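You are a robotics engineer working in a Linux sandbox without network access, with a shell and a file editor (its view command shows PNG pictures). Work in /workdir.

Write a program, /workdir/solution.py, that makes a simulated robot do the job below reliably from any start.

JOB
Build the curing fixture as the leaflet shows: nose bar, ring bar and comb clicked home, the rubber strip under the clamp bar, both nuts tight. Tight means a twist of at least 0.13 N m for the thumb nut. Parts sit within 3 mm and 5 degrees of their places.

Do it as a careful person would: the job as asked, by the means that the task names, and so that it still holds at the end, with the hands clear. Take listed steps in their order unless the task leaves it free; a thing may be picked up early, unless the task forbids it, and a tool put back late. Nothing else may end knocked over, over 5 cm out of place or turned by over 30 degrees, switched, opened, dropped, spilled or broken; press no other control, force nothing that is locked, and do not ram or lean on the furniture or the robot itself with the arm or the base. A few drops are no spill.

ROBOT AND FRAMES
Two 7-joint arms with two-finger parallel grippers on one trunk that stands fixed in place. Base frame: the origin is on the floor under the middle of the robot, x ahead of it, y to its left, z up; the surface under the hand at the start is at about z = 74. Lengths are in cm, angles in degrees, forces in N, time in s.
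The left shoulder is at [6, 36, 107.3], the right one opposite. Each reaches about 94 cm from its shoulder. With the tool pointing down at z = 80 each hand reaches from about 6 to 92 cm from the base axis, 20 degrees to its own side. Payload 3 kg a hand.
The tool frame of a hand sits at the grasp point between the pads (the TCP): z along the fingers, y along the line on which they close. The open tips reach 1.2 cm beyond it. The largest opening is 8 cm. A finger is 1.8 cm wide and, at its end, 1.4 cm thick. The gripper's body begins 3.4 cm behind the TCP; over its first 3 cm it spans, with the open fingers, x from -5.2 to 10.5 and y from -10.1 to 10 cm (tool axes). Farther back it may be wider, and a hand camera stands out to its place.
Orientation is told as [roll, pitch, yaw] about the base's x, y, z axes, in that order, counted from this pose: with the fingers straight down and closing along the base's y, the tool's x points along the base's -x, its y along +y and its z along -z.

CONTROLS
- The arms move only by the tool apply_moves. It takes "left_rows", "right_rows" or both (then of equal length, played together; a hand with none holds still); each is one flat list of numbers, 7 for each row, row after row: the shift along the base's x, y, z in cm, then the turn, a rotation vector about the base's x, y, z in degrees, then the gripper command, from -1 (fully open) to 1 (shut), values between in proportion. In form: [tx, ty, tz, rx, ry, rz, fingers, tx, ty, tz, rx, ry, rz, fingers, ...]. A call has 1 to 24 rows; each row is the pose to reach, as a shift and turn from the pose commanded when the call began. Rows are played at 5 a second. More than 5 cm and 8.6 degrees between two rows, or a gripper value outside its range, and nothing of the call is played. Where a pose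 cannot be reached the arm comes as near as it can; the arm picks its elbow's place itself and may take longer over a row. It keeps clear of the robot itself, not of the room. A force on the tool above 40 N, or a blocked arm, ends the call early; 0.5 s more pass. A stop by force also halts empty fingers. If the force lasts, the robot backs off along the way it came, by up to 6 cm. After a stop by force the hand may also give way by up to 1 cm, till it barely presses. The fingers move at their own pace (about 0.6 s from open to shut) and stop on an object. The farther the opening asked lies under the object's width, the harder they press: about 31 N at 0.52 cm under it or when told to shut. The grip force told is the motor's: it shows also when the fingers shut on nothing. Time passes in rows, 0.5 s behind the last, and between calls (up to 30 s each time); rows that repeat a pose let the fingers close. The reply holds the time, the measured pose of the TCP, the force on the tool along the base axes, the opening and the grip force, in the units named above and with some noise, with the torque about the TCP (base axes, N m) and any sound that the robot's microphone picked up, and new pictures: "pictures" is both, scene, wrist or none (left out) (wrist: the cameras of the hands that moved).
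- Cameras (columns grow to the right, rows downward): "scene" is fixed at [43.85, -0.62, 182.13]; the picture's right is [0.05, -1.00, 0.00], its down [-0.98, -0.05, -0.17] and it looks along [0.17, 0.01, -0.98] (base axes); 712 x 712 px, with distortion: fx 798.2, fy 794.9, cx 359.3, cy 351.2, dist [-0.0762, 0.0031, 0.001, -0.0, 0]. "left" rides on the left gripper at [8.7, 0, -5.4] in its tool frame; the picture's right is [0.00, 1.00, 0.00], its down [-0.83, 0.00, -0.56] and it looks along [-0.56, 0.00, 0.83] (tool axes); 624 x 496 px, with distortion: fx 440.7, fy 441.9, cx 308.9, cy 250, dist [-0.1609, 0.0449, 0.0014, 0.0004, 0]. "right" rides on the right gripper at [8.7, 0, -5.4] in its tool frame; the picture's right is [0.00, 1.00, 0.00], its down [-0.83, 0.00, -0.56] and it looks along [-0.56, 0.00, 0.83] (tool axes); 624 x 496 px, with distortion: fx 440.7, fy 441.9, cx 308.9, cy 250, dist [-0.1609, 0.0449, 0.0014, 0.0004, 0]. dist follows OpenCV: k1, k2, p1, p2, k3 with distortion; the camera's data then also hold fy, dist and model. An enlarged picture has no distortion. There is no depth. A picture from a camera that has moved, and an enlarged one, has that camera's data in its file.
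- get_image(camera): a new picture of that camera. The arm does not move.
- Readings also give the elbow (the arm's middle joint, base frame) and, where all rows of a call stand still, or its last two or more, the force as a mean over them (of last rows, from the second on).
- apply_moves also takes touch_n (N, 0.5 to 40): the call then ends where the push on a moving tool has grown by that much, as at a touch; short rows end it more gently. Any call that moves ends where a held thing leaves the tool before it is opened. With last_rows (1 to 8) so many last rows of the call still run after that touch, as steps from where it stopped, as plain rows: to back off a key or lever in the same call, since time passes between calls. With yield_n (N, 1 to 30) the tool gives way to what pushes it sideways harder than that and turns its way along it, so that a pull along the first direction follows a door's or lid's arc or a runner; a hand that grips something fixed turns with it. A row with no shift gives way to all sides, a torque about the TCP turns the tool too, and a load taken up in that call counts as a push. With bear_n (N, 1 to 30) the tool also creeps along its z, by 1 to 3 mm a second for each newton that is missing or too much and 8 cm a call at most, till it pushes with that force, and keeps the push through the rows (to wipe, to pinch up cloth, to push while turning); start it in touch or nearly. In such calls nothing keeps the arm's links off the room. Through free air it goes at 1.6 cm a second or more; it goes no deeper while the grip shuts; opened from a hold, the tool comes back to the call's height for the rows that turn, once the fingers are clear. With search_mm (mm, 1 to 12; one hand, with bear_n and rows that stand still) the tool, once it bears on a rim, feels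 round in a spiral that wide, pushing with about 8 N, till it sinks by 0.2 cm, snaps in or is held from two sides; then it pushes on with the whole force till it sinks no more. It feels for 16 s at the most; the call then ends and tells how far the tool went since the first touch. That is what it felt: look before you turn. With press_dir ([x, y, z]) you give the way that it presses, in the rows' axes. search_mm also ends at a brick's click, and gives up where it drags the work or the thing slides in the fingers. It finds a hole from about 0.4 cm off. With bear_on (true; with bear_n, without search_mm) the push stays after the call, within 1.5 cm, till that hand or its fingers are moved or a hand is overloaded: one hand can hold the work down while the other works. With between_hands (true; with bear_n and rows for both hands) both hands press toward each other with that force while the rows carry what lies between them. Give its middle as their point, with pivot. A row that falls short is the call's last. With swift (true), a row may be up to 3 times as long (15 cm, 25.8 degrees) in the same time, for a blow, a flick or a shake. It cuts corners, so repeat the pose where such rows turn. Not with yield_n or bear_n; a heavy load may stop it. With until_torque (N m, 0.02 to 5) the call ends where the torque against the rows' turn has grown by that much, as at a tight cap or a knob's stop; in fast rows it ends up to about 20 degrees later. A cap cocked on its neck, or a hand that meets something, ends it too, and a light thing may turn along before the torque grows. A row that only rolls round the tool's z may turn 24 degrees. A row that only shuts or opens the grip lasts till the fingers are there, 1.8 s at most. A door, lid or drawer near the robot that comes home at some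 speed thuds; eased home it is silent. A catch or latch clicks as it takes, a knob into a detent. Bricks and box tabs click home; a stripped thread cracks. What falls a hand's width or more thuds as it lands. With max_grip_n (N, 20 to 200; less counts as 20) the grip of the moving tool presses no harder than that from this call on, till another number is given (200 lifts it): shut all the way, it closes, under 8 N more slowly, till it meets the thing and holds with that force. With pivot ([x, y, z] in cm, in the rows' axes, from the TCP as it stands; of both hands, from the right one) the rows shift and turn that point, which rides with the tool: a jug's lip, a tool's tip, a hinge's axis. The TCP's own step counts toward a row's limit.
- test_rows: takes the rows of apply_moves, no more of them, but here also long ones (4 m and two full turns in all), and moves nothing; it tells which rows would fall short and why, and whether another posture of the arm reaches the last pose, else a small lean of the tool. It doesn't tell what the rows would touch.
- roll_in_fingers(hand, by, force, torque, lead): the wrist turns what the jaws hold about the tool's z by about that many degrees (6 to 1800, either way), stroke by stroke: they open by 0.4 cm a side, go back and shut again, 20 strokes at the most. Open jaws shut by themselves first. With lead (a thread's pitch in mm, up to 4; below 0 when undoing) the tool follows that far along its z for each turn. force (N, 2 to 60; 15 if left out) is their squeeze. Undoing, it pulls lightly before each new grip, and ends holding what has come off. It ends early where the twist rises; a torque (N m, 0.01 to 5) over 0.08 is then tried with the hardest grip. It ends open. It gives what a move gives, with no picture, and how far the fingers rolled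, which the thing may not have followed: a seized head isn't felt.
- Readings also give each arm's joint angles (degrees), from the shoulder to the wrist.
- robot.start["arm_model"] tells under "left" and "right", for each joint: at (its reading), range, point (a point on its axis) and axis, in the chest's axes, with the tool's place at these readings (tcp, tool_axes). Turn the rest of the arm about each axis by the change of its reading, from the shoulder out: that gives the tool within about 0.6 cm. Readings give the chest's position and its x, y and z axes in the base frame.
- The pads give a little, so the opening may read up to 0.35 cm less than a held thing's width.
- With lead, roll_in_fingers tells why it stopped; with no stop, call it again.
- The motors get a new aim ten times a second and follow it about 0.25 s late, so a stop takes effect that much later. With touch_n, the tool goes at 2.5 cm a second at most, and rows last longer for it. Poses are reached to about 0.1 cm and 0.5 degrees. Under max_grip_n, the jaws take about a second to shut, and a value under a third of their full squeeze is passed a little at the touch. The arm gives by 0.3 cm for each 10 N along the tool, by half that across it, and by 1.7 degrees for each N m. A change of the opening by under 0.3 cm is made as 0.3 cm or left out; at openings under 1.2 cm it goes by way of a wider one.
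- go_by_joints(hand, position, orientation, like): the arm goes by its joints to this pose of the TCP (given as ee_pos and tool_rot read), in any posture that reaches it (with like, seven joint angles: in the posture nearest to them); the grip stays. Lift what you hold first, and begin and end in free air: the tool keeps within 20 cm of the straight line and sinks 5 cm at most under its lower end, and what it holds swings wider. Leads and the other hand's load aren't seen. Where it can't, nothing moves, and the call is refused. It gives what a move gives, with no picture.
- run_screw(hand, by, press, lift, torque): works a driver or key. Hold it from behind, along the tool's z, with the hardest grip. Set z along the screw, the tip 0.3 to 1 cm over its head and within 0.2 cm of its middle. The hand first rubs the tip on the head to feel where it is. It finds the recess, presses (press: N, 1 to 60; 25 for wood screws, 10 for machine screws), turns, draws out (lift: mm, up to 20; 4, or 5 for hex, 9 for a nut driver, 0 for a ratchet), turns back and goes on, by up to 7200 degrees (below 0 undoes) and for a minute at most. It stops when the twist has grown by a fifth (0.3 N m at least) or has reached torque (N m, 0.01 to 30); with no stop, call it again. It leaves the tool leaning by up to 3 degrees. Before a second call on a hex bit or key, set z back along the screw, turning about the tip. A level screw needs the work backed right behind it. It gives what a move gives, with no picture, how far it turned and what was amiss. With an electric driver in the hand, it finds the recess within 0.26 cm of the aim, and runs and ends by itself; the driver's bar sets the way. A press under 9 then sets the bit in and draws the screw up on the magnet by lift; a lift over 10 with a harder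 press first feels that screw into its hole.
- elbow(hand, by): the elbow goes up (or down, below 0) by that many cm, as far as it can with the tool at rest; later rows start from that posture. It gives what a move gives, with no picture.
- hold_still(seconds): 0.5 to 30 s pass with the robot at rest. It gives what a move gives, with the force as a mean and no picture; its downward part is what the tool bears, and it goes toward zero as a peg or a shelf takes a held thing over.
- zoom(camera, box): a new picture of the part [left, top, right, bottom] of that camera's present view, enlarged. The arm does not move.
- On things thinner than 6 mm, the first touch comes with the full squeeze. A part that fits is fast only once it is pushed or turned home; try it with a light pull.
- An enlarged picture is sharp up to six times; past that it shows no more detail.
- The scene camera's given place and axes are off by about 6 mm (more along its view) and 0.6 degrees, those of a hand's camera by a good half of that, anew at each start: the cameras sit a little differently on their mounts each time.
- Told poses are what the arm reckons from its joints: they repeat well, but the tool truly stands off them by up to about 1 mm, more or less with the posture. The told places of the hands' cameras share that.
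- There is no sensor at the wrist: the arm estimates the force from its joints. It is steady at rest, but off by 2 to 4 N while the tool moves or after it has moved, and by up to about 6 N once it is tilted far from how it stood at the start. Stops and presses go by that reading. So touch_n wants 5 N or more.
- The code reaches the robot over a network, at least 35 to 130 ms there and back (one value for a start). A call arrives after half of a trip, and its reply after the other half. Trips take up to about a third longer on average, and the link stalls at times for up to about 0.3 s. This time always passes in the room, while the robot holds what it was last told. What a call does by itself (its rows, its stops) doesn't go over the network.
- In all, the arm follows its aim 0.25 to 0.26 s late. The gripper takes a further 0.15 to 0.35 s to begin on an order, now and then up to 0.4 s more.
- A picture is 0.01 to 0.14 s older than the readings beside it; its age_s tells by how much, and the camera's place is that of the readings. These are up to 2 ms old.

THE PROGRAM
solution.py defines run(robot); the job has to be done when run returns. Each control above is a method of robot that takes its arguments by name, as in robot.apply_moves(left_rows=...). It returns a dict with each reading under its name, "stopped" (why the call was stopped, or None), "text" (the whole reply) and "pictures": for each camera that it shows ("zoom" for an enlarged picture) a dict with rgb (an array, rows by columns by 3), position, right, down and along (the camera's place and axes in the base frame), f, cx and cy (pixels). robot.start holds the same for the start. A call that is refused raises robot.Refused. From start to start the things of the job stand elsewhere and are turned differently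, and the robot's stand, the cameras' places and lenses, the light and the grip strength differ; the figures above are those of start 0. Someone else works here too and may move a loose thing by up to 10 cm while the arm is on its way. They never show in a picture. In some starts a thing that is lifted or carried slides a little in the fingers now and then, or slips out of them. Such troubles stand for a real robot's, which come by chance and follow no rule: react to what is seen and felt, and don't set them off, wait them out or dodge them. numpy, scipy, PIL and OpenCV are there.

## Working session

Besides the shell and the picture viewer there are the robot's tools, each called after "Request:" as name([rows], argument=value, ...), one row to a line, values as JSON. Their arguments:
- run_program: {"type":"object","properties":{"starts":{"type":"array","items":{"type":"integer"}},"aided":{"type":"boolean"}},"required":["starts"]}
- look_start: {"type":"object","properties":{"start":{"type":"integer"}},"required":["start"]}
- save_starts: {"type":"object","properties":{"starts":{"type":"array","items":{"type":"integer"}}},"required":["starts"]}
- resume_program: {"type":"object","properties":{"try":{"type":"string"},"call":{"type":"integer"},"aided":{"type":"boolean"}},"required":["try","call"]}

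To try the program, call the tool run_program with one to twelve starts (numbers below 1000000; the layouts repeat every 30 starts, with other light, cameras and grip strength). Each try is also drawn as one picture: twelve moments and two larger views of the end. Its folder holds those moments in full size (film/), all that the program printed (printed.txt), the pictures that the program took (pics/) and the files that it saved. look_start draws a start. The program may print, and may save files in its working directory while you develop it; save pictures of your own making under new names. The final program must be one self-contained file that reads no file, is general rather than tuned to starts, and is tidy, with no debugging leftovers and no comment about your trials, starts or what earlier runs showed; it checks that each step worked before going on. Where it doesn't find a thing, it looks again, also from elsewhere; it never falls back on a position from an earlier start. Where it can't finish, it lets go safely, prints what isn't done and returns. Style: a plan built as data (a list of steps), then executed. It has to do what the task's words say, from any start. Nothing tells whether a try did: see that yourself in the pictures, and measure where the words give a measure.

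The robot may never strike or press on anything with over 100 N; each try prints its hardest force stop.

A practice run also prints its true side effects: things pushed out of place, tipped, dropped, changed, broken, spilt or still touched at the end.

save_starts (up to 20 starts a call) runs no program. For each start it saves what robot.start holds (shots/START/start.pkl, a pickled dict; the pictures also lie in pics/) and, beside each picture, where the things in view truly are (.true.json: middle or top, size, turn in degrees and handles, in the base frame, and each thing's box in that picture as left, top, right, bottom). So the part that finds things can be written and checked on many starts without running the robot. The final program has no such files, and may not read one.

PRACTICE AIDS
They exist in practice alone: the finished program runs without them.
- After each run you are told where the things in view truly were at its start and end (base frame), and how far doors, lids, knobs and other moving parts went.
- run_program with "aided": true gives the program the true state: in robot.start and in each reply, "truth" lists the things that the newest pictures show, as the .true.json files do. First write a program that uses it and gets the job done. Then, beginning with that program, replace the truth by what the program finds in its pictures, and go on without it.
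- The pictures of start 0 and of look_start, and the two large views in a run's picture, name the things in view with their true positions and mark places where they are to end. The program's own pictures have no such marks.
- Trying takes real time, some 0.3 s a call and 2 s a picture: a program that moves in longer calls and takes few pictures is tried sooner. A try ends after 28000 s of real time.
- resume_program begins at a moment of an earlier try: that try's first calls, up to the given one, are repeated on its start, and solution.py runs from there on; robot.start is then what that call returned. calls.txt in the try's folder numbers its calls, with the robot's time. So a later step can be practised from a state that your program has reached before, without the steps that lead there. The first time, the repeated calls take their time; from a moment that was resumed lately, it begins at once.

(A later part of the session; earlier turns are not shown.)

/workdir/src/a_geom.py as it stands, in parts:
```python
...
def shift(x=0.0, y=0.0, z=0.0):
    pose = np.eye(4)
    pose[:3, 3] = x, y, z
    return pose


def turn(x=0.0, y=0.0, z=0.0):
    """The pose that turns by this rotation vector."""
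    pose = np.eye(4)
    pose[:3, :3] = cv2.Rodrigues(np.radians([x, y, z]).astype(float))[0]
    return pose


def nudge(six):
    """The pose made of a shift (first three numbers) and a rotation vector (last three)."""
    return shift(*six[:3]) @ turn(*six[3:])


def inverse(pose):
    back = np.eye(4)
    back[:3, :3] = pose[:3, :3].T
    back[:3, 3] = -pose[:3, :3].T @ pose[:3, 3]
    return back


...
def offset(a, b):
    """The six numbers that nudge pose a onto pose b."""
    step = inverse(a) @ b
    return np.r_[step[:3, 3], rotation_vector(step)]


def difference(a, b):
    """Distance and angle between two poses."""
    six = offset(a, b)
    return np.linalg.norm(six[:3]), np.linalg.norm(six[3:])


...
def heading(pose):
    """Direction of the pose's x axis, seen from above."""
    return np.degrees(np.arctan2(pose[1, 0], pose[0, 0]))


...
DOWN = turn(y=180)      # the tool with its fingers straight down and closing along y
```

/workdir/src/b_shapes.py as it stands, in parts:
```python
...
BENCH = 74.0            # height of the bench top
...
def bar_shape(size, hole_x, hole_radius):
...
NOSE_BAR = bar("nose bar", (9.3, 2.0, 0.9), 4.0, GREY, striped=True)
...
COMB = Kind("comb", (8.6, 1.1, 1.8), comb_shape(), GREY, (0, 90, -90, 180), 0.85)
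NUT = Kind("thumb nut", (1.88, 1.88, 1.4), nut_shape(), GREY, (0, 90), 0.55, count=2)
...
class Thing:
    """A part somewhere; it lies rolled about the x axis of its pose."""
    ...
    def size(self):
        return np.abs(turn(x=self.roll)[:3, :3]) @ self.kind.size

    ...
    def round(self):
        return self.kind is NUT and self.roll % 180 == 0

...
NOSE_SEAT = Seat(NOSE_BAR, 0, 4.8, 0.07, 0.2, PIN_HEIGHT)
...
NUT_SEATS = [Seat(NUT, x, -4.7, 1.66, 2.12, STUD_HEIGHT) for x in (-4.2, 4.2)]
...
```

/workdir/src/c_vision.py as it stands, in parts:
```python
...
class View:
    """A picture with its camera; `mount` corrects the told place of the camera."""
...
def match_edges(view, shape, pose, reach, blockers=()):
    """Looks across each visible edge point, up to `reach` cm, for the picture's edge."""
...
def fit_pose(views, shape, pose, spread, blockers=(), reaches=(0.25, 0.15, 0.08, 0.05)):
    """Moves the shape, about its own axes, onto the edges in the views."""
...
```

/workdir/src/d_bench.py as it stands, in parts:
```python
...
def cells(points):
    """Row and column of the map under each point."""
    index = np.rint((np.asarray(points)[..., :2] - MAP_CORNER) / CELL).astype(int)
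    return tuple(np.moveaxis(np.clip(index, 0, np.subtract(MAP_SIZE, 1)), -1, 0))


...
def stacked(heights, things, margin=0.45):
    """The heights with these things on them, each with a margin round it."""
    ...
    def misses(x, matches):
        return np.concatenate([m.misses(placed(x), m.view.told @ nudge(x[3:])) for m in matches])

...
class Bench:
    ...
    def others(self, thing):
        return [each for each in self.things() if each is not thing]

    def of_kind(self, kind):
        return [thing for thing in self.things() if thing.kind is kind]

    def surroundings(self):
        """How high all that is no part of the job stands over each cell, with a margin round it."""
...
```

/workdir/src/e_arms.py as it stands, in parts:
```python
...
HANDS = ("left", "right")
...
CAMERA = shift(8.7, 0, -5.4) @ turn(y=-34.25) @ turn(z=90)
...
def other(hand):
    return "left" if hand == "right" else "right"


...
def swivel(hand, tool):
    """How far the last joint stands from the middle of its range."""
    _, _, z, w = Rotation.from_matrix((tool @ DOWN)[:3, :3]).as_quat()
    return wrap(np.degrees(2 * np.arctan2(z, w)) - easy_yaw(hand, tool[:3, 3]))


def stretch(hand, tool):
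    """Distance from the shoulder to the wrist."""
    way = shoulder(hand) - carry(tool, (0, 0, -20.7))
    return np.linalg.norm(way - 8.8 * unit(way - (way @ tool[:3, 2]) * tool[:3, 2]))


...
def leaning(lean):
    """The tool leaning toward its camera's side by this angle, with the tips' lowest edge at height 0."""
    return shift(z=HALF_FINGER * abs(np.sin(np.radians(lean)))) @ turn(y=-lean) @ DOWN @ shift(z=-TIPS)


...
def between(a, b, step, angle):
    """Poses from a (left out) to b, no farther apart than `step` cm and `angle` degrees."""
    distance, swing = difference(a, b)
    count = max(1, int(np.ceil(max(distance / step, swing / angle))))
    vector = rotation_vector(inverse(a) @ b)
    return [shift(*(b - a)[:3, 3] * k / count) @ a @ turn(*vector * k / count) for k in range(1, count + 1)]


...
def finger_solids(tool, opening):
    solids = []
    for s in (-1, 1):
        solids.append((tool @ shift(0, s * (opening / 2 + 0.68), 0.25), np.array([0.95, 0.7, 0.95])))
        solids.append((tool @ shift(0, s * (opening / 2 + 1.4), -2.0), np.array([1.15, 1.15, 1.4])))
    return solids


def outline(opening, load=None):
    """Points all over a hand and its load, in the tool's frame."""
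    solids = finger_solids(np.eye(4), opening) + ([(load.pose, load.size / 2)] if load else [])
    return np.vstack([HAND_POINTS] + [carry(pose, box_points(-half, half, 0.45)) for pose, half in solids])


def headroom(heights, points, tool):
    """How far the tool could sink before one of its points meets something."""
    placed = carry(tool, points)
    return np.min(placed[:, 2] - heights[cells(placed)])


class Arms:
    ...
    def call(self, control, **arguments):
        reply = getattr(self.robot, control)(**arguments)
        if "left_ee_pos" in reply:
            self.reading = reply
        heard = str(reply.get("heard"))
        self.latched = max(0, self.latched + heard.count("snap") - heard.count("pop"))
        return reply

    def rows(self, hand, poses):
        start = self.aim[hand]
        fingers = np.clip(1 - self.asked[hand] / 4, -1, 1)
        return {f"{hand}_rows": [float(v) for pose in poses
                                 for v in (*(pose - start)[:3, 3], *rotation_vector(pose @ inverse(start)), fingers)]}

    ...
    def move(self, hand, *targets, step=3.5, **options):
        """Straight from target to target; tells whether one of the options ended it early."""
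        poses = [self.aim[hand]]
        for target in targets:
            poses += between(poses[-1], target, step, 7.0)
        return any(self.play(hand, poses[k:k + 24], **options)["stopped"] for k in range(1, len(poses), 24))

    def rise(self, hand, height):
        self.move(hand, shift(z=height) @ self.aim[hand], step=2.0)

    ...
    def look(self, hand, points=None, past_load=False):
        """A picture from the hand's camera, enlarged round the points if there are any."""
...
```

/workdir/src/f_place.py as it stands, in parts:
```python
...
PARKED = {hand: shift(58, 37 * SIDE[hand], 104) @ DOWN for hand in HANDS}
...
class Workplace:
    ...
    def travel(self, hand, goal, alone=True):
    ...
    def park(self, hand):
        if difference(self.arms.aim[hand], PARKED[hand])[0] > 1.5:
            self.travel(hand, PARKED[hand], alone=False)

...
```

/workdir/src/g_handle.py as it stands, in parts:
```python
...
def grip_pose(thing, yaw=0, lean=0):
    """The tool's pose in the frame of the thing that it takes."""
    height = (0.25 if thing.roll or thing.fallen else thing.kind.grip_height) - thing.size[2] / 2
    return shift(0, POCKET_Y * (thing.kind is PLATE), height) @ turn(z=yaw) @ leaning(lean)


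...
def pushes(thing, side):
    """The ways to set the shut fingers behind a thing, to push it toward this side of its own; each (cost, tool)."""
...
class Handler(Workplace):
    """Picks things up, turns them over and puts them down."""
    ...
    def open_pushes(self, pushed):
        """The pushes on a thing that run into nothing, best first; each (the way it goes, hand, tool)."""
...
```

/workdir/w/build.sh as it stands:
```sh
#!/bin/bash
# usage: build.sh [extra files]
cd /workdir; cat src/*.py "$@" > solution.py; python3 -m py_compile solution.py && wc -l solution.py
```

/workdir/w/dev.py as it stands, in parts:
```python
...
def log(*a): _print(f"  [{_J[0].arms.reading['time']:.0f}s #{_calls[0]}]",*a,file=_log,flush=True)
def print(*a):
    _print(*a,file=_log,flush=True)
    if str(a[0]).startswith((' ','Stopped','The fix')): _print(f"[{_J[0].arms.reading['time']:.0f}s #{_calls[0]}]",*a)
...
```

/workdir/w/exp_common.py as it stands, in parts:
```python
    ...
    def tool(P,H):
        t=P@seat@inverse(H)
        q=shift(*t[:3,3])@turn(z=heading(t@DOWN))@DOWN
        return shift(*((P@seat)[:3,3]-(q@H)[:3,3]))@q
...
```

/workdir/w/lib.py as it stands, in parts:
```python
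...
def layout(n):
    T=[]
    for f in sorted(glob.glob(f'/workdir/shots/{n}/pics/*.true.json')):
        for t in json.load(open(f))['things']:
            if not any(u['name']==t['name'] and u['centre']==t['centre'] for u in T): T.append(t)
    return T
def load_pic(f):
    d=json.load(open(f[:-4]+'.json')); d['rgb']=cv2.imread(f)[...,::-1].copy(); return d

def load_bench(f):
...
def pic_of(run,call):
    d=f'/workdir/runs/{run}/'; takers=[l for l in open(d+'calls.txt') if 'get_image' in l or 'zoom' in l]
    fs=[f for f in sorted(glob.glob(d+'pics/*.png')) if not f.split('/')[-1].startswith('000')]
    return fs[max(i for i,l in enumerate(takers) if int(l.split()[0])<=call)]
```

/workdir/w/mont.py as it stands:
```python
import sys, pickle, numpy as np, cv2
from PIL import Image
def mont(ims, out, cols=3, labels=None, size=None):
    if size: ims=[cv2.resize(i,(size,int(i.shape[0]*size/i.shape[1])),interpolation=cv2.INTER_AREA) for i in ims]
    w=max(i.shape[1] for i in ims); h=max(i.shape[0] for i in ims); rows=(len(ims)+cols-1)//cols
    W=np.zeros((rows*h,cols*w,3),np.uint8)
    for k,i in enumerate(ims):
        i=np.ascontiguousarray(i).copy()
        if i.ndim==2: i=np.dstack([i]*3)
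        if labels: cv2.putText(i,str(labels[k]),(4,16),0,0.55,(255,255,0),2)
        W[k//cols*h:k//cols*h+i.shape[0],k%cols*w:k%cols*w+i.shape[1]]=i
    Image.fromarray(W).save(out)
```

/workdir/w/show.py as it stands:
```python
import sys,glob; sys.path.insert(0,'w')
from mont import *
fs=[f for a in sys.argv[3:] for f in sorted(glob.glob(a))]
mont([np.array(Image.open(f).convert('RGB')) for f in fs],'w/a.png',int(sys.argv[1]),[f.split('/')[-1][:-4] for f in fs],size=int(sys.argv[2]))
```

```bash
cd /workdir && sed -n 112,120p runs/031_start71/log.txt | cut -c1-220; sed -n 143,150p runs/031_start71/log.txt | cut -c1-220;  sed -n 215,232p runs/031_start71/log.txt | cut -c1-220; sed -n 262,270p runs/031_start71/log.txt | cut -c1-200; ls runs/031_start71/state*; cat w/resume_t.py w/x_twist.py; python3 w/show.py 2 620 'runs/031_start71/o029*' 'runs/031_start71/o030*' 'runs/031_start71/o034*' 'runs/031_start71/o035*'
```

```text
lay the rubber strip over the studs
  [334s #221] approach rubber strip  left [  0.     0.     1.05   0.    -0.   180.  ] open 3.02 71 56.0
  [337s #223] sight rubber strip 0 1.00 (61.65,4.63,74.40 h176.7) moved [-0.32 -0.19 -0.04] o026
  [346s #230] take left rubber strip w 1.4 pose [  -0.03    0.08   -1.05    0.     -0.   -179.53] seen-pose [-0.15  0.01 -0.16 -0.01  1.31  0.03] True [0.96] roll 0 stripes 0.007
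  [351s #235] load rubber strip True [0.9, 0.91] corr [ 0.04  0.01 -0.01 -0.05  0.01 -0.25] o027
  [351s #235] sight plate 0 0.95 (44.01,-0.49,76.70 h179.9) moved [0.   0.02 0.01] o028
  [354s #239] load rubber strip True [0.94, 0.93] corr [ 0.03 -0.03 -0.02  0.06  0.07  0.09] o029
  [354s #239] sight plate 0 0.96 (44.01,-0.47,76.70 h179.8) moved [ 0.03 -0.03 -0.04] o030
  [357s #242] lower left (44.15,4.12,78.18 h179.5) mouth 2.44
  [442s #282] sight plate 0 0.95 (44.06,-0.38,76.70 h-179.6) moved [-0.01  0.02  0.02] o035
  [445s #285] lower left (44.09,4.30,78.13 h179.9) mouth 2.44
  [449s #286] apply_moves left {'bear_n': 10} pos [44.15, 4.26, 78.18] F [-2.9, 2.9, 8.6] w 1.4   
  [449s #286] lowered to [-0.06 -0.04 -0.05 -0.04 -0.13  0.11]
  [451s #288] note rubber strip 0 0.00 (44.08,4.30,77.15 h-179.7) False
  [454s #292] sight plate 0 0.87 (44.09,-0.37,76.70 h-179.8) moved [-0.03 -0.03 -0.2 ] o036
  [454s #292] seat rubber strip foot 0.101 [0.95]
  [454s #292] step ended 
tighten the first nut
  [870s #409] POSTURE right [132.6, -52.9, -110.2, 146.8, -121.5, 31.7, 72.0] [29.91, -50.59, 124.08] [40.38, -5.83, 83.14]
  [872s #410] POSTURE right [156.4, -28.4, -129.0, 140.6, -132.8, 9.7, 101.7] [26.5, -37.98, 132.59] [40.42, -5.86, 83.14]
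  [872s #411] POSTURE right [161.6, -26.1, -133.3, 139.4, -136.6, 7.4, 107.9] [25.89, -36.3, 133.19] [40.39, -5.88, 83.13]
  [872s #412] sight plate 0 0.80 (44.18,-0.93,76.70 h175.6) moved [-0.04  0.    0.36] o059
  [874s #413] POSTURE right [157.1, -36.7, -130.6, 139.3, -137.9, 15.6, 102.0] [29.8, -39.31, 129.41] [40.39, -5.93, 79.4]
  [876s #414] apply_moves right {'bear_n': 12, 'bear_on': True, 'press_dir': [0, 0, -1]} pos [40.39, -5.97, 79.2] F [-1.3, -1.9, 11.6] w 0.0   
  [876s #415] sight plate 0 0.79 (44.19,-0.93,76.70 h175.6) moved [-0.04 -0.04  0.11] o060
  [882s #420] torque 0.1 
  [888s #422] stroke 39.7 False 1.77
  [893s #426] torque -0.06 
  [901s #428] stroke 39.7 False 1.8
  [906s #432] torque 0.03 
  [913s #434] stroke 40.1 False 1.8
  [917s #437] torque 0.01 
  [923s #439] stroke 40.0 False 1.77
  [928s #443] torque -0.03 
  [931s #445] stroke 5.2 True 1.74
  [997s #489] POSTURE right [138.5, -51.5, -115.5, 133.1, -31.0, 33.7, -79.1] [31.11, -48.19, 124.21] [47.05, -6.45, 83.16]
  [998s #490] POSTURE right [158.9, -30.5, -131.3, 134.2, 15.0, 30.2, -111.7] [27.59, -37.71, 131.8] [47.13, -6.5, 83.17]
  [999s #491] POSTURE right [162.8, -28.4, -134.6, 134.0, 19.9, 31.0, -115.1] [27.0, -36.31, 132.3] [47.05, -6.53, 83.16]
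  [999s #492] sight plate 0 0.87 (44.14,-0.86,76.70 h175.4) moved [ 0.01 -0.11 -0.09] o061
  [1003s #494] apply_moves right {'bear_n': 12, 'bear_on': True, 'press_dir': [0, 0, -1]} pos [47.01, -6.36, 79.17] F [-6.5, -1.7, 12.7] w 0.0   
  [1003s #495] sight plate 0 0.84 (44.15,-0.86,76.70 h175.5) moved [ 0.01  0.01 -0.07] o062
  [1009s #500] torque -0.1 
  [1012s #502] stroke 7.7 True 1.71
  [1014s #503] torque -0.06 held
runs/031_start71/state0026.pkl
runs/031_start71/state0053.pkl
runs/031_start71/state0062.pkl
runs/031_start71/state0073.pkl
runs/031_start71/state0100.pkl
runs/031_start71/state0109.pkl
runs/031_start71/state0151.pkl
runs/031_start71/state0163.pkl
runs/031_start71/state0212.pkl
runs/031_start71/state0221.pkl
runs/031_start71/state0292.pkl
runs/031_start71/state0321.pkl
runs/031_start71/state0345.pkl
runs/031_start71/state0362.pkl
runs/031_start71/state0386.pkl
runs/031_start71/state0406.pkl
runs/031_start71/state0487.pkl
runs/031_start71/state0581.pkl
runs/031_start71/state0625.pkl
runs/031_start71/state0626.pkl

# ---- development only: resume
_J0=Job.__init__
def _resume(self,robot):
    _J0(self,robot); d=pickle.load(open(STATE,'rb')); b,a=self.bench,self.arms; n=MAP_SIZE[0]*MAP_SIZE[1]
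    b.seen=np.unpackbits(d['seen'])[:n].reshape(MAP_SIZE).astype(bool); b.bare=np.unpackbits(d['bare'])[:n].reshape(MAP_SIZE).astype(bool); b.own_tint=d['own']
    b.mounted+=[SEATS[k] for k in d['mounted']]; K={k.name:k for k in KINDS}
    for name,pose,roll,sure in d['things']:
        t=Thing(K[name],pose,roll,sure=sure,mounted=b.mounted if name=='plate' else [])
        if name=='plate': b.plate=t
        else: b.parts.append(t)
    a.mount,a.asked,a.latched,a.aim,self.site=d['mount'],d['asked'],d['latched'],d['aim'],d['site']; _calls[0]=d['calls']
    robot.start['pictures']=d['pics']
Job.__init__=_resume
STATE='/workdir/runs/029_start33/state0423.pkl'
def _twist(self,hand,start):
    a=self.arms
    def T(): return np.r_[a.reading[hand+'_wrist_torque'][2],a.reading[hand+'_force']]
    for n in range(12):
        a.settle(hand,start); t0=T()
        if n>0: a.grip(hand,NUT.size[1])
        t1=T(); out=[]; g=a.reading[hand+'_grasp_force']
        if n in(0,2,6,9,11):
            for ang in (2,4,6,9,12,16,22,30,40):
                a.play(hand,[start@turn(z=ang)],until_torque=5); out.append(f"{difference(start,a.pose(hand))[1]:.0f}:{T()[0]}")
        else:
            r=a.play(hand,[start@turn(z=angle) for angle in range(2,42,2)],until_torque=.24); out=[round(difference(start,a.pose(hand))[1],1),bool(r['stopped']),T()]
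        _print(n,'open',t0,'shut',t1,g,*out)
        a.set_fingers(hand,NUT.size[1]+.9)
    _print(r['text'][-700:])
Job.twist=_twist
PLAN=[PLAN[17]]
```

View /workdir/w/a.png

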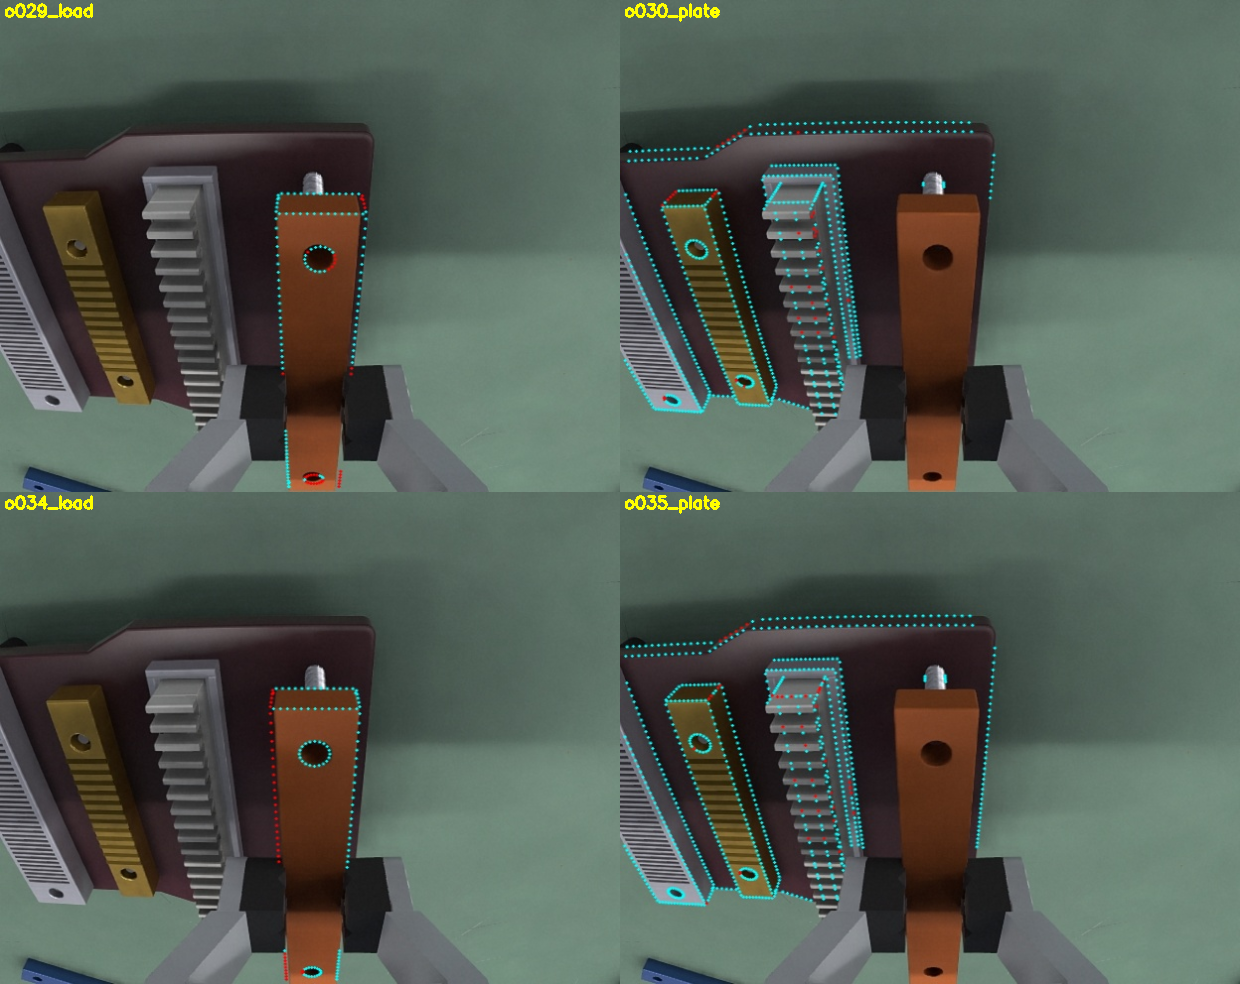

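```bash
cd /workdir && cat > w/t.py <<'E'
from lib import *
import re
for run in ['031_start71','031_start68','031_start65','031_start67','031_start74','029_start33']:
    L=open(f'/workdir/runs/{run}/log.txt').read().split('\n')
    st=sorted(glob.glob(f'/workdir/runs/{run}/state*.pkl'))[6]; d=pickle.load(open(st,'rb'))
    for l in L:
        m=re.search(r'#(\d+)\] take (\w+) rubber strip w ([\d.]+) pose \[(.*?)\]',l)
        if m: hand,w,six=m[2],float(m[3]),np.array(m[4].split(),float)
        m=re.search(r'#(\d+)\] (load|take \w+) rubber strip',l)
        if not m: continue
        v=View(load_pic(pic_of(run,int(m[1]))),d['mount'][hand]); tool=v.told@inverse(CAMERA)
        v.fingers=finger_solids(tool,w)
        pose=tool@DOWN@nudge(six); out=[]
        for W in (1.62,1.56,1.50,1.44):
            sh=bar_shape((10.4,W,0.8),4.2,0.29)
            p=fit_pose([v],sh,pose,[0.5,0.1,0,0,0,1]); q=fit_pose([v],sh,p,[0.3,0.03,0.3,0.5,2,0.3],reaches=(0.08,0.05,0.05))
            mm=match_edges(v,sh,p,0.08); r=np.abs(mm.misses(p))[mm.found]
            out.append(f"{W}: {np.mean(np.minimum(r,.06)):.3f} {offset(pose,p)[[0,1,5]]} z{offset(p,q)[2]:.2f}")
        print(run,m[1],w,' | '.join(out))
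E
cd w && OMP_NUM_THREADS=1 python3 t.py
```

```text
031_start71 230 1.4 1.62: 0.011 [ 0.02  0.09 -0.22] z-0.02 | 1.56: 0.022 [ 0.02  0.07 -0.08] z0.12 | 1.5: 0.017 [ 0.02  0.03 -0.22] z-0.08 | 1.44: 0.018 [ 0.02 -0.   -0.22] z-0.10
031_start71 235 1.4 1.62: 0.021 [ 0.1   0.07 -0.29] z-0.20 | 1.56: 0.010 [ 0.1   0.09 -0.36] z0.08 | 1.5: 0.026 [ 0.11  0.05 -0.4 ] z0.17 | 1.44: 0.020 [ 0.11  0.02 -0.43] z0.06
031_start71 239 1.4 1.62: 0.020 [ 0.1   0.07 -0.3 ] z-0.20 | 1.56: 0.010 [ 0.1   0.09 -0.36] z0.06 | 1.5: 0.025 [ 0.11  0.05 -0.43] z0.16 | 1.44: 0.020 [ 0.11  0.02 -0.45] z0.05
031_start71 273 1.4 1.62: 0.011 [ 0.01 -0.02  0.2 ] z-0.03 | 1.56: 0.022 [ 0.01 -0.04  0.25] z0.22 | 1.5: 0.018 [0.01 0.03 0.28] z-0.09 | 1.44: 0.027 [ 0.01  0.01 -0.31] z0.18
031_start71 278 1.4 1.62: 0.013 [ 0.01 -0.02 -0.12] z-0.08 | 1.56: 0.020 [ 0.01 -0.04 -0.24] z0.17 | 1.5: 0.016 [0.02 0.02 0.03] z-0.05 | 1.44: 0.018 [0.02 0.05 0.04] z-0.05
031_start71 282 1.4 1.62: 0.012 [ 0.01 -0.03 -0.19] z-0.07 | 1.56: 0.021 [ 0.01 -0.04 -0.34] z0.17 | 1.5: 0.016 [ 0.02  0.02 -0.05] z-0.04 | 1.44: 0.017 [ 0.02  0.05 -0.05] z-0.05
031_start68 199 1.41 1.62: 0.021 [ 0.03 -0.06  0.06] z-0.08 | 1.56: 0.012 [ 0.03 -0.08  0.23] z0.07 | 1.5: 0.027 [ 0.04 -0.1   0.44] z0.21 | 1.44: 0.026 [ 0.03 -0.03  0.04] z0.10
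031_start68 204 1.41 1.62: 0.022 [ 0.05 -0.06 -0.06] z-0.12 | 1.56: 0.009 [ 0.05 -0.08  0.08] z0.05 | 1.5: 0.024 [ 0.05 -0.1   0.32] z0.22 | 1.44: 0.020 [ 0.05 -0.02  0.11] z0.06
031_start68 206 1.41 1.62: 0.022 [ 0.05 -0.06 -0.09] z-0.11 | 1.56: 0.009 [ 0.05 -0.08  0.06] z0.05 | 1.5: 0.025 [ 0.05 -0.1   0.28] z0.23 | 1.44: 0.020 [ 0.05 -0.02  0.11] z0.05
031_start65 254 1.45 1.62: 0.018 [ 0.04 -0.06 -0.04] z-0.05 | 1.56: 0.014 [ 0.04 -0.05  0.27] z0.09 | 1.5: 0.027 [ 0.04 -0.02  0.47] z0.12 | 1.44: 0.020 [0.05 0.02 0.2 ] z0.03
031_start65 259 1.45 1.62: 0.019 [ 0.02 -0.07 -0.12] z-0.07 | 1.56: 0.009 [ 0.02 -0.06  0.25] z0.01 | 1.5: 0.022 [ 0.02 -0.03  0.32] z0.05 | 1.44: 0.025 [ 0.02 -0.05 -0.46] z0.04
031_start65 263 1.45 1.62: 0.016 [ 0.02 -0.07 -0.09] z-0.05 | 1.56: 0.009 [ 0.02 -0.05  0.22] z0.04 | 1.5: 0.024 [ 0.02 -0.03  0.23] z0.05 | 1.44: 0.027 [ 0.02 -0.05 -0.54] z0.05
031_start67 213 1.43 1.62: 0.013 [ 0.02 -0.04  0.02] z-0.07 | 1.56: 0.013 [ 0.02 -0.05 -0.35] z0.13 | 1.5: 0.029 [ 0.02 -0.04  0.03] z0.14 | 1.44: 0.019 [ 0.02  0.02 -0.38] z-0.02
031_start67 218 1.43 1.62: 0.014 [ 0.02 -0.02  0.19] z-0.06 | 1.56: 0.011 [ 0.01 -0.06 -0.31] z0.06 | 1.5: 0.024 [ 0.01 -0.05 -0.09] z0.15 | 1.44: 0.020 [ 0.01  0.   -0.52] z0.11
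031_start67 222 1.43 1.62: 0.014 [ 0.02 -0.02  0.22] z-0.06 | 1.56: 0.012 [ 0.01 -0.06 -0.36] z0.07 | 1.5: 0.024 [ 0.01 -0.06 -0.08] z0.14 | 1.44: 0.019 [ 0.01  0.   -0.52] z0.05
031_start74 196 1.41 1.62: 0.017 [-0.08 -0.   -0.01] z-0.06 | 1.56: 0.014 [-0.08  0.01  0.23] z0.07 | 1.5: 0.029 [-0.08  0.03  0.4 ] z0.13 | 1.44: 0.030 [-0.08 -0.01 -0.14] z0.05
031_start74 201 1.41 1.62: 0.016 [-0.09 -0.01 -0.02] z-0.05 | 1.56: 0.014 [-0.09  0.01  0.22] z0.06 | 1.5: 0.026 [-0.09  0.02  0.32] z0.22 | 1.44: 0.028 [-0.09 -0.01 -0.09] z0.06
031_start74 205 1.41 1.62: 0.015 [-0.09 -0.01 -0.06] z-0.04 | 1.56: 0.015 [-0.09  0.01  0.19] z0.07 | 1.5: 0.027 [-0.09  0.02  0.33] z0.24 | 1.44: 0.028 [-0.09 -0.01 -0.1 ] z0.07
029_start33 34 1.45 1.62: 0.010 [ 0.09 -0.03  1.35] z-0.04 | 1.56: 0.019 [ 0.09 -0.04  0.88] z0.11 | 1.5: 0.014 [ 0.09 -0.04  0.33] z0.06 | 1.44: 0.019 [ 0.09 -0.05 -0.12] z0.06
029_start33 228 1.42 1.62: 0.011 [-0.08  0.04  0.03] z-0.04 | 1.56: 0.013 [-0.09  0.03 -0.21] z0.14 | 1.5: 0.018 [-0.09 -0.01 -0.17] z0.02 | 1.44: 0.019 [-0.09 -0.04 -0.08] z-0.02
029_start33 233 1.42 1.62: 0.011 [-0.09  0.03 -0.02] z-0.04 | 1.56: 0.016 [-0.09  0.03 -0.14] z0.17 | 1.5: 0.016 [-0.1  -0.02 -0.14] z0.04 | 1.44: 0.017 [-0.1  -0.05 -0.15] z0.01
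029_start33 237 1.42 1.62: 0.011 [-0.09  0.03  0.04] z-0.02 | 1.56: 0.016 [-0.1   0.04 -0.08] z0.17 | 1.5: 0.030 [-0.09  0.01 -0.23] z0.14 | 1.44: 0.019 [-0.1  -0.04  0.2 ] z-0.01
```

```bash
cd /workdir && cat > w/x_lean.py <<'E'
STATE='/workdir/runs/031_start71/state0406.pkl'
def _exp(self):
    arms,plate=self.arms,self.plate()
    def J(tag,h): _print(tag,h,arms.reading[h+'_joint angles'],arms.reading[h+'_elbow'],'miss',np.round(difference(arms.pose(h),arms.aim[h]),2))
    def reset(h):
        J('parked',h); p=arms.reading
        r=arms.call('go_by_joints',hand=h,position=list(PARKED[h][:3,3]),orientation=[0,0,0],like=[0,-5,0,124,0,60,0]); arms.aim[h]=arms.pose(h); J('reset %.1fs'%(r['time']-p['time']),h)
    for lean in (20,12):
      for seat in NUT_SEATS:
        for h in HANDS: self.park(h); reset(h)
        nut = seat.pose(seat.foot)
        rest = shift(-0.7 * seat.x, NOSE_SEAT.y, NOSE_SEAT.foot + NOSE_BAR.size[2])
        yaw = np.degrees(np.arctan2(*(rest - nut)[1::-1, 3]))
        grip = nut @ grip_pose(Thing(NUT, np.eye(4)), yaw)
        press = rest @ turn(z=yaw + 180) @ leaning(lean)
        hand = "left" if (plate.pose @ (nut - rest))[1, 3] > 0 else "right"
        helper = other(hand)
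        arms.asked[hand], arms.asked[helper] = 8.0, 0.0
        try:
            self.travel(hand, plate.pose @ shift(z=4) @ grip); J('over',hand)
            self.travel(helper, plate.pose @ shift(z=4) @ press, alone=False); J('lean %d'%lean,helper)
            arms.move(helper, plate.pose @ shift(z=.5) @ press, step=1.0); J('down',helper)
            arms.move(hand, plate.pose @ shift(z=.5) @ grip, step=1.0); J('down',hand)
            for a in (-22,26,0):
                g=plate.pose @ shift(z=.5) @ grip@turn(z=a); t=arms.call('test_rows',**arms.rows(hand,between(arms.aim[hand],g,1,7)))['text']
                arms.move(hand,g); _print(a,np.round(difference(arms.pose(hand),g),2),t[:150])
            arms.look(hand); arms.call('get_image',camera='scene')
        except Trouble as e: _print('TROUBLE',e)
        arms.rise(hand,5); arms.rise(helper,5); self.park(helper)
PLAN=[('exp',_exp)]
E
w/build.sh w/dev.py w/resume_t.py w/x_lean.py
```

```text
2002 solution.py
```

Request:
resume_program(try="031_start71", call=406)

```text
start 71: the program ran to its end; ended at 974 s after 72 calls; force stops 0; side effects: none; picture: runs/032_start71/film.png
truly, at the start (base frame, cm): fixture plate middle [49.2, -18.4, 76.6], turned -99.0 degrees; rubber strip middle [61.7, 4.6, 74.4], turned -3.0 degrees; clamp bar middle [63.4, -9.2, 74.4], turned 62.0 degrees; slotted nose bar middle [68.7, -36.3, 74.4], turned -124.0 degrees; brass ring bar middle [54.6, 10.9, 74.4], turned 137.0 degrees; cord comb middle [50.4, -44.0, 74.5], turned 53.0 degrees; thumb nut middle [62.8, -19.8, 74.7], turned -175.0 degrees; thumb nut middle [73.8, -20.7, 74.7], turned 62.0 degrees; blue connector middle [64.0, 28.0, 77.2], turned -90.0 degrees; beige connector middle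 [64.0, 31.2, 77.2], turned -90.0 degrees; blue connector middle [64.0, 34.4, 77.2], turned -90.0 degrees; teal connector middle [64.0, 37.6, 77.2], turned -90.0 degrees; connector rack middle [64.0, 36.0, 74.8], turned -90.0 degrees; beige connector middle [64.0, 40.8, 77.2], turned -90.0 degrees; holder knob middle [73.5, 40.0, 75.4], turned -90.0 degrees; leaflet middle [90.1, -21.1, 87.3], turned -85.0 degrees
truly, at the end (base frame, cm): fixture plate middle [44.1, -1.0, 76.6], turned 175.0 degrees; rubber strip middle [44.5, 3.7, 77.1], turned -5.0 degrees; clamp bar middle [44.5, 3.7, 77.9], turned 175.0 degrees; slotted nose bar middle [43.8, -5.8, 77.2], turned 175.0 degrees; brass ring bar middle [44.0, -2.6, 77.2], turned 175.0 degrees; cord comb middle [44.3, 0.4, 77.7], turned -5.0 degrees; thumb nut middle [48.7, 3.4, 79.1], turned -72.0 degrees; thumb nut middle [40.3, 4.0, 79.1], turned -142.0 degrees; blue connector middle [64.0, 28.0, 77.2], turned -90.0 degrees; connector rack middle [64.0, 36.0, 74.8], turned -90.0 degrees; leaflet middle [90.1, -21.1, 87.3], turned -85.0 degrees
3, -1.4] [12.8, 35.99, 139.19] miss [0. 0.]
parked right [-7.4, -2.7, 6.2, 126.5, 0.4, 56.3, -1.5] [12.72, -35.99, 139.31] miss [0.07 0.14]
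reset 0.9s right [-7.4, -2.7, 6.2, 126.5, 0.4, 56.3, -1.5] [12.72, -35.99, 139.31] miss [0. 0.]
over left [19.2, 13.4, 22.0, 143.2, -12.9, 24.8, -5.8] [18.9, 28.19, 136.31] miss [0.05 0.55]
lean 20 right [10.9, 20.3, 21.4, 134.5, 26.8, 29.7, -114.8] [23.31, -29.6, 134.28] miss [0.09 0.23]
down right [11.0, 25.8, 21.5, 133.7, 26.8, 25.2, -116.2] [25.7, -29.08, 132.39] miss [0.04 0.22]
down left [23.7, 18.9, 16.6, 142.5, -16.4, 20.1, -3.1] [21.32, 26.69, 134.62] miss [0.06 0.4 ]
-22 [0.04 0.22] every row is in reach
26 [0.07 0.49] every row is in reach
0 [0.07 0.32] every row is in reach
parked left [-2.9, -2.9, 1.8, 126.9, -0.2, 55.8, -1.0] [12.61, 36.1, 139.3] miss [0.04 0.28]
reset 0.8s left [-2.9, -2.7, 1.7, 126.6, 0.1, 56.2, -1.3] [12.69, 36.1, 139.3] miss [0. 0.]
parked right [-5.1, -2.8, 4.0, 126.7, 0.2, 55.8, -1.0] [12.71, -36.01, 139.3] miss [0.05 0.28]
reset 0.9s right [-5.1, -2.8, 4.0, 126.7, 0.2, 55.8, -1.0] [12.71, -36.01, 139.3] miss [0. 0.]
over left [15.3, 22.1, 21.0, 129.4, -15.0, 30.9, -83.7] [23.59, 28.11, 133.7] miss [0.07 0.24]
lean 12 right [22.5, 13.3, 15.1, 151.4, -13.7, 4.5, 2.0] [19.09, -28.29, 136.21] miss [0.11 0.43]
down right [29.6, 19.9, 7.2, 149.8, -17.4, -0.8, 5.1] [21.5, -26.01, 134.2] miss [0.08 0.46]
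down left [16.9, 26.8, 18.7, 128.6, -18.2, 26.9, -81.4] [25.6, 27.29, 132.0] miss [0.1  0.37]
-22 [0.06 0.3 ] every row is in reach
26 [0.08 0.15] every row is in reach
0 [0.07 0.45] every row is in reach
parked left [-3.8, -2.7, 2.7, 126.6, 0.3, 56.0, -1.1] [12.69, 36.1, 139.3] miss [0.06 0.22]
reset 0.8s left [-3.8, -2.7, 2.7, 126.6, 0.2, 56.1, -1.2] [12.79, 36.1, 139.28] miss [0. 0.]
parked right [-7.1, -2.8, 5.9, 126.6, 0.5, 56.3, -2.0] [12.7, -36.01, 139.29] miss [0.07 0.52]
reset 0.9s right [-7.1, -2.7, 6.0, 126.5, 0.5, 56.3, -1.4] [12.79, -35.99, 139.2] miss [0. 0.]
over left [20.4, 13.4, 20.9, 143.2, -12.2, 24.9, -6.0] [18.8, 28.1, 136.3] miss [0.07 0.32]
lean 12 right [12.1, 19.7, 21.5, 136.2, 11.2, 25.8, -100.0] [22.9, -29.31, 134.49] miss [0.1  0.25]
down right [13.1, 25.2, 20.3, 135.3, 9.6, 21.4, -99.6] [25.29, -28.6, 132.61] miss [0.02 0.03]
down left [22.7, 19.0, 17.5, 142.3, -17.0, 20.3, -2.4] [21.4, 26.89, 134.62] miss [0.03 0.26]
-22 [0.03 0.25] every row is in reach
26 [0.05 0.07] every row is in reach
0 [0.05 0.15] every row is in reach
[974s #478] The fixture is built.
```

```bash
cd /workdir && head -22 runs/032_start71/printed.txt | cut -c1-200; ls runs/032_start71/pics | grep png; python3 w/show.py 2 620 'runs/032_start71/pics/*scene.png'
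```

```text
parked left [20.7, -3.0, -21.6, 126.6, -1.3, 56.0, 0.0] [12.69, 36.71, 139.29] miss [0.04 0.22]
reset 1.4s left [2.4, -2.7, -3.5, 126.7, -0.2, 56.0, -0.8] [12.69, 36.2, 139.31] miss [0. 0.]
parked right [14.5, -2.8, -15.5, 126.6, -0.8, 56.2, -0.4] [12.71, -36.5, 139.29] miss [0.01 0.17]
reset 1.3s right [-1.6, -2.7, 0.5, 126.6, 0.0, 56.2, -1.1] [12.71, -36.09, 139.29] miss [0. 0.]
over left [15.5, 21.9, 20.8, 129.6, -15.3, 30.8, -83.9] [23.49, 28.11, 133.8] miss [0.06 0.46]
lean 20 right [26.8, 14.4, 14.6, 155.7, 6.4, -9.4, -14.7] [19.01, -27.11, 135.91] miss [0.07 0.35]
down right [28.7, 21.8, 12.6, 153.8, 6.6, -14.9, -15.6] [21.98, -25.19, 133.59] miss [0.04 0.27]
down left [17.2, 26.9, 18.4, 128.5, -18.6, 27.1, -81.6] [25.49, 27.19, 132.01] miss [0.05 0.34]
-22 [0.09 0.15] every row is in reach
26 [0.04 0.21] every row is in reach
0 [0.03 0.21] every row is in reach
parked left [-5.3, -2.7, 4.1, 126.4, 0.6, 56.4, -1.8] [12.81, 36.02, 139.29] miss [0.11 0.44]
reset 0.9s left [-5.3, -2.6, 4.1, 126.5, 0.5, 56.3, -1.4] [12.8, 35.99, 139.19] miss [0. 0.]
parked right [-7.4, -2.7, 6.2, 126.5, 0.4, 56.3, -1.5] [12.72, -35.99, 139.31] miss [0.07 0.14]
reset 0.9s right [-7.4, -2.7, 6.2, 126.5, 0.4, 56.3, -1.5] [12.72, -35.99, 139.31] miss [0. 0.]
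over left [19.2, 13.4, 22.0, 143.2, -12.9, 24.8, -5.8] [18.9, 28.19, 136.31] miss [0.05 0.55]
lean 20 right [10.9, 20.3, 21.4, 134.5, 26.8, 29.7, -114.8] [23.31, -29.6, 134.28] miss [0.09 0.23]
down right [11.0, 25.8, 21.5, 133.7, 26.8, 25.2, -116.2] [25.7, -29.08, 132.39] miss [0.04 0.22]
down left [23.7, 18.9, 16.6, 142.5, -16.4, 20.1, -3.1] [21.32, 26.69, 134.62] miss [0.06 0.4 ]
-22 [0.04 0.22] every row is in reach
26 [0.07 0.49] every row is in reach
0 [0.07 0.32] every row is in reach
468_left.png
469_scene.png
486_left.png
487_scene.png
504_left.png
505_scene.png
522_left.png
523_scene.png
```

View /workdir/w/a.png

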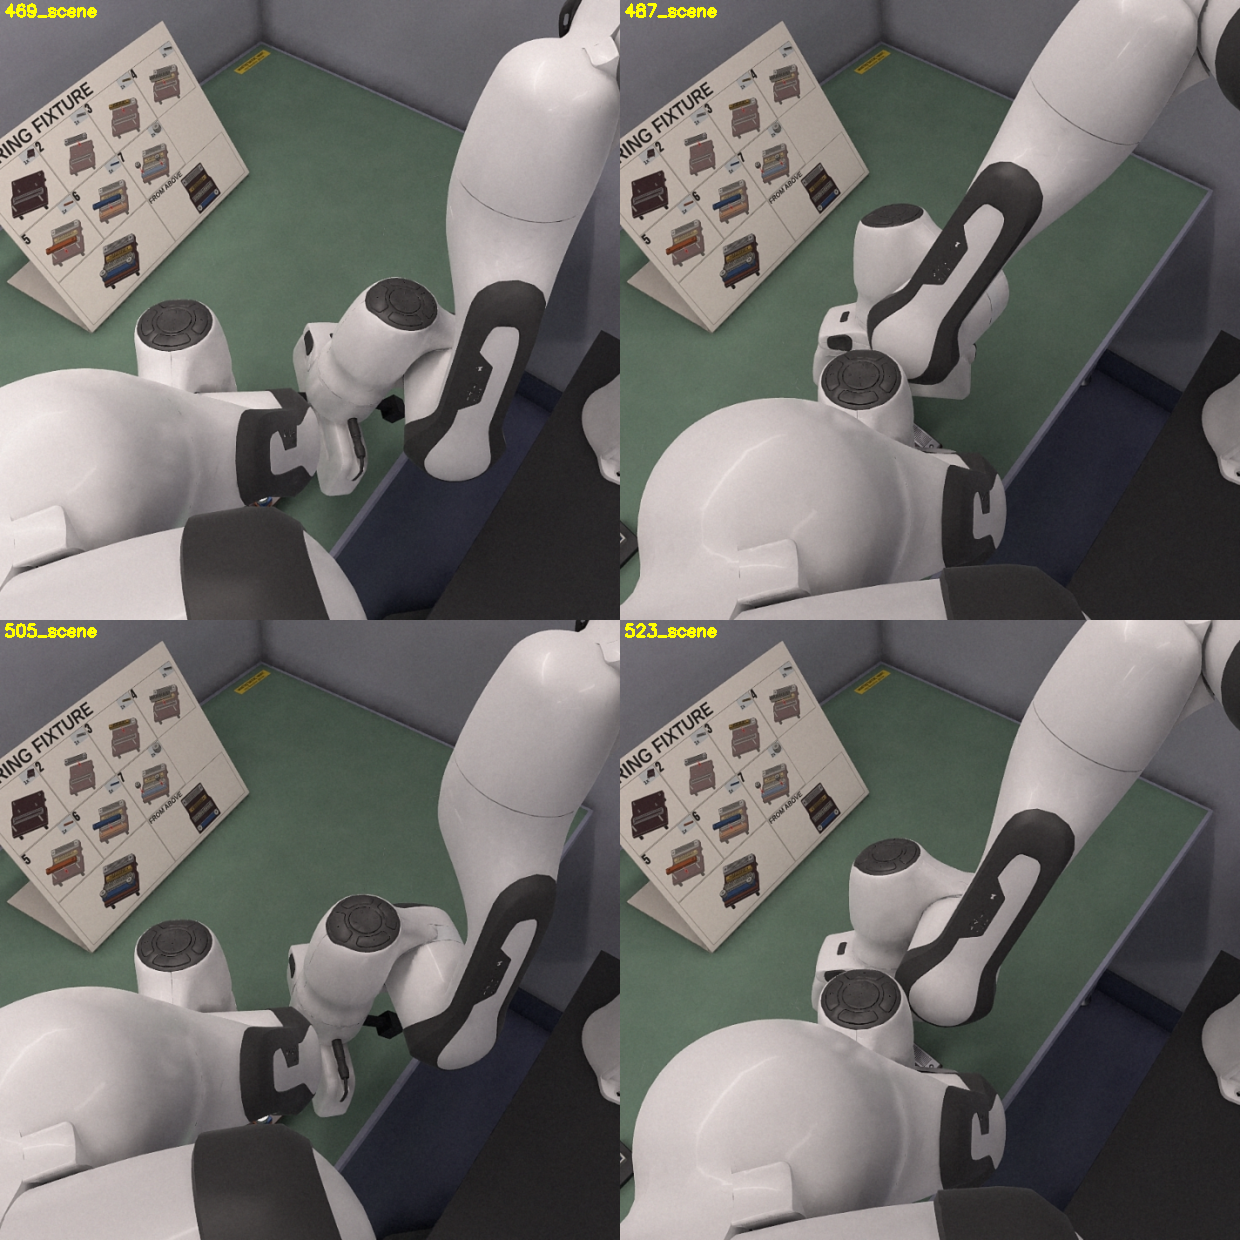

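```bash
cd /workdir && cat > w/t.py <<'E'
from lib import *
b,_=load_bench('/workdir/runs/031_start80/state0149.pkl')
J=Handler.__new__(Handler); J.bench=b; J.failed=[]
th=b.of_kind(COMB)[0]
print(list((w,h) for w,h,t in J.open_pushes(th)))
points=outline(0.0); around=stacked(b.surroundings(),b.others(th),.3); H=stacked(around,[th],.3)
for side in (0,90,180,270):
    R=[]
    for c,tool in pushes(th,side):
        hr=min(headroom(H,points,tool@shift(z=-k)) for k in (0,3,8.5))
        R.append((round(hr,2),round(heading(tool@DOWN)),round(np.degrees(np.arcsin(-tool[2,0]))),[(round(stretch(h,tool),1),round(swivel(h,tool))) for h in HANDS]))
    print(side,heading(th.pose)+side); [print('  ',r) for r in sorted(R,reverse=True)[:12]]
print(b.surroundings()[cells(np.c_[np.arange(82,96,1.),np.full(14,-7.)])]-BENCH)
print([t for t in layout(20) if 'leaf' in t['name']])
E
cd w && OMP_NUM_THREADS=1 python3 t.py
```

```text
[(array([0.75, 5.95, 0.  ]), 'right'), (array([0.38, 2.98, 0.  ]), 'right')]
0 57.81193743198632
   (np.float64(0.3), 43, 0, [(np.float64(77.4), 121), (np.float64(67.7), -22)])
   (np.float64(0.3), 28, 0, [(np.float64(77.4), 106), (np.float64(67.6), -36)])
   (np.float64(0.3), 13, 0, [(np.float64(77.4), 91), (np.float64(67.5), -51)])
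   (np.float64(0.3), -2, 0, [(np.float64(77.4), 76), (np.float64(67.4), -66)])
   (np.float64(0.3), -17, 0, [(np.float64(77.4), 61), (np.float64(67.5), -81)])
   (np.float64(0.3), -32, 0, [(np.float64(77.4), 46), (np.float64(67.7), -97)])
   (np.float64(0.29), 178, -15, [(np.float64(73.2), -104), (np.float64(63.0), 114)])
   (np.float64(0.29), 163, -15, [(np.float64(72.7), -119), (np.float64(63.7), 98)])
   (np.float64(0.29), 148, -15, [(np.float64(72.5), -134), (np.float64(64.7), 83)])
   (np.float64(0.29), 133, -15, [(np.float64(72.7), -149), (np.float64(65.6), 68)])
   (np.float64(0.29), 43, 15, [(np.float64(76.3), 121), (np.float64(63.4), -22)])
   (np.float64(0.29), 43, -15, [(np.float64(78.9), 121), (np.float64(72.7), -22)])
90 147.81193743198634
   (np.float64(-0.41), -2, 15, [(np.float64(76.4), 72), (np.float64(70.1), -68)])
   (np.float64(-1.26), 178, -40, [(np.float64(73.1), -108), (np.float64(66.4), 113)])
   (np.float64(-1.26), 163, -40, [(np.float64(72.1), -123), (np.float64(67.2), 98)])
   (np.float64(-2.06), 13, 15, [(np.float64(77.2), 87), (np.float64(69.8), -52)])
   (np.float64(-2.36), -167, -40, [(np.float64(74.7), -92), (np.float64(66.1), 128)])
   (np.float64(-2.63), -17, 15, [(np.float64(75.8), 57), (np.float64(70.6), -83)])
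   (np.float64(-3.4), -152, -40, [(np.float64(76.8), -77), (np.float64(66.1), 143)])
   (np.float64(-4.44), 148, -40, [(np.float64(71.4), -138), (np.float64(68.8), 82)])
   (np.float64(-5.65), -2, 0, [(np.float64(80.4), 72), (np.float64(74.3), -68)])
   (np.float64(-6.48), 28, 15, [(np.float64(78.1), 102), (np.float64(69.8), -37)])
   (np.float64(-6.75), -17, 0, [(np.float64(80.2), 57), (np.float64(74.2), -83)])
   (np.float64(-6.97), 148, -28, [(np.float64(72.8), -138), (np.float64(69.8), 82)])
180 237.81193743198634
   (np.float64(-1.81), 178, -40, [(np.float64(69.3), -113), (np.float64(70.5), 107)])
   (np.float64(-2.06), -2, 15, [(np.float64(73.6), 68), (np.float64(73.7), -72)])
   (np.float64(-2.85), 163, -40, [(np.float64(68.8), -128), (np.float64(71.6), 92)])
   (np.float64(-2.91), -167, -40, [(np.float64(70.3), -98), (np.float64(69.9), 122)])
   (np.float64(-3.73), 13, 15, [(np.float64(74.2), 83), (np.float64(73.4), -57)])
   (np.float64(-4.28), -17, 15, [(np.float64(73.3), 53), (np.float64(74.3), -87)])
   (np.float64(-6.09), 148, -40, [(np.float64(68.8), -143), (np.float64(73.4), 77)])
   (np.float64(-6.09), -152, -40, [(np.float64(72.2), -83), (np.float64(69.6), 138)])
   (np.float64(-7.29), -17, 25, [(np.float64(71.4), 50), (np.float64(76.1), -89)])
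   (np.float64(-7.85), -2, 0, [(np.float64(78.0), 68), (np.float64(77.9), -72)])
   (np.float64(-8.95), 13, 0, [(np.float64(78.0), 83), (np.float64(77.9), -57)])
   (np.float64(-8.95), -17, 0, [(np.float64(78.0), 53), (np.float64(77.8), -87)])
270 327.81193743198634
   (np.float64(0.3), 28, 0, [(np.float64(74.4), 102), (np.float64(70.8), -41)])
   (np.float64(0.3), 13, 0, [(np.float64(74.4), 87), (np.float64(70.8), -56)])
   (np.float64(0.3), -2, 0, [(np.float64(74.5), 72), (np.float64(70.9), -71)])
   (np.float64(0.3), -17, 0, [(np.float64(74.8), 57), (np.float64(71.0), -86)])
   (np.float64(0.29), 178, -15, [(np.float64(70.3), -108), (np.float64(66.6), 109)])
   (np.float64(0.29), 43, 15, [(np.float64(73.1), 117), (np.float64(66.4), -26)])
   (np.float64(0.29), 28, 15, [(np.float64(71.8), 102), (np.float64(66.1), -41)])
   (np.float64(0.29), 13, 15, [(np.float64(70.9), 87), (np.float64(66.2), -56)])
   (np.float64(0.29), 13, -15, [(np.float64(78.4), 87), (np.float64(76.2), -56)])
   (np.float64(0.29), -2, 15, [(np.float64(70.3), 72), (np.float64(66.6), -71)])
   (np.float64(0.29), -2, -15, [(np.float64(79.3), 72), (np.float64(75.8), -71)])
   (np.float64(0.29), -17, 15, [(np.float64(70.1), 57), (np.float64(67.4), -86)])
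[ 0.    0.    0.    2.2   4.95  7.7  10.45 13.2  15.95 18.7  21.45 24.2  26.95 28.  ]
[{'name': 'leaflet', 'centre': [95.8, 6.3, 87.3], 'size': [42.0, 19.3, 26.5], 'yaw': -91.0, 'tilt': 0, 'foot_top_z': [74.0, 100.5], 'box': [-21, 275, 326, 523]}]
```

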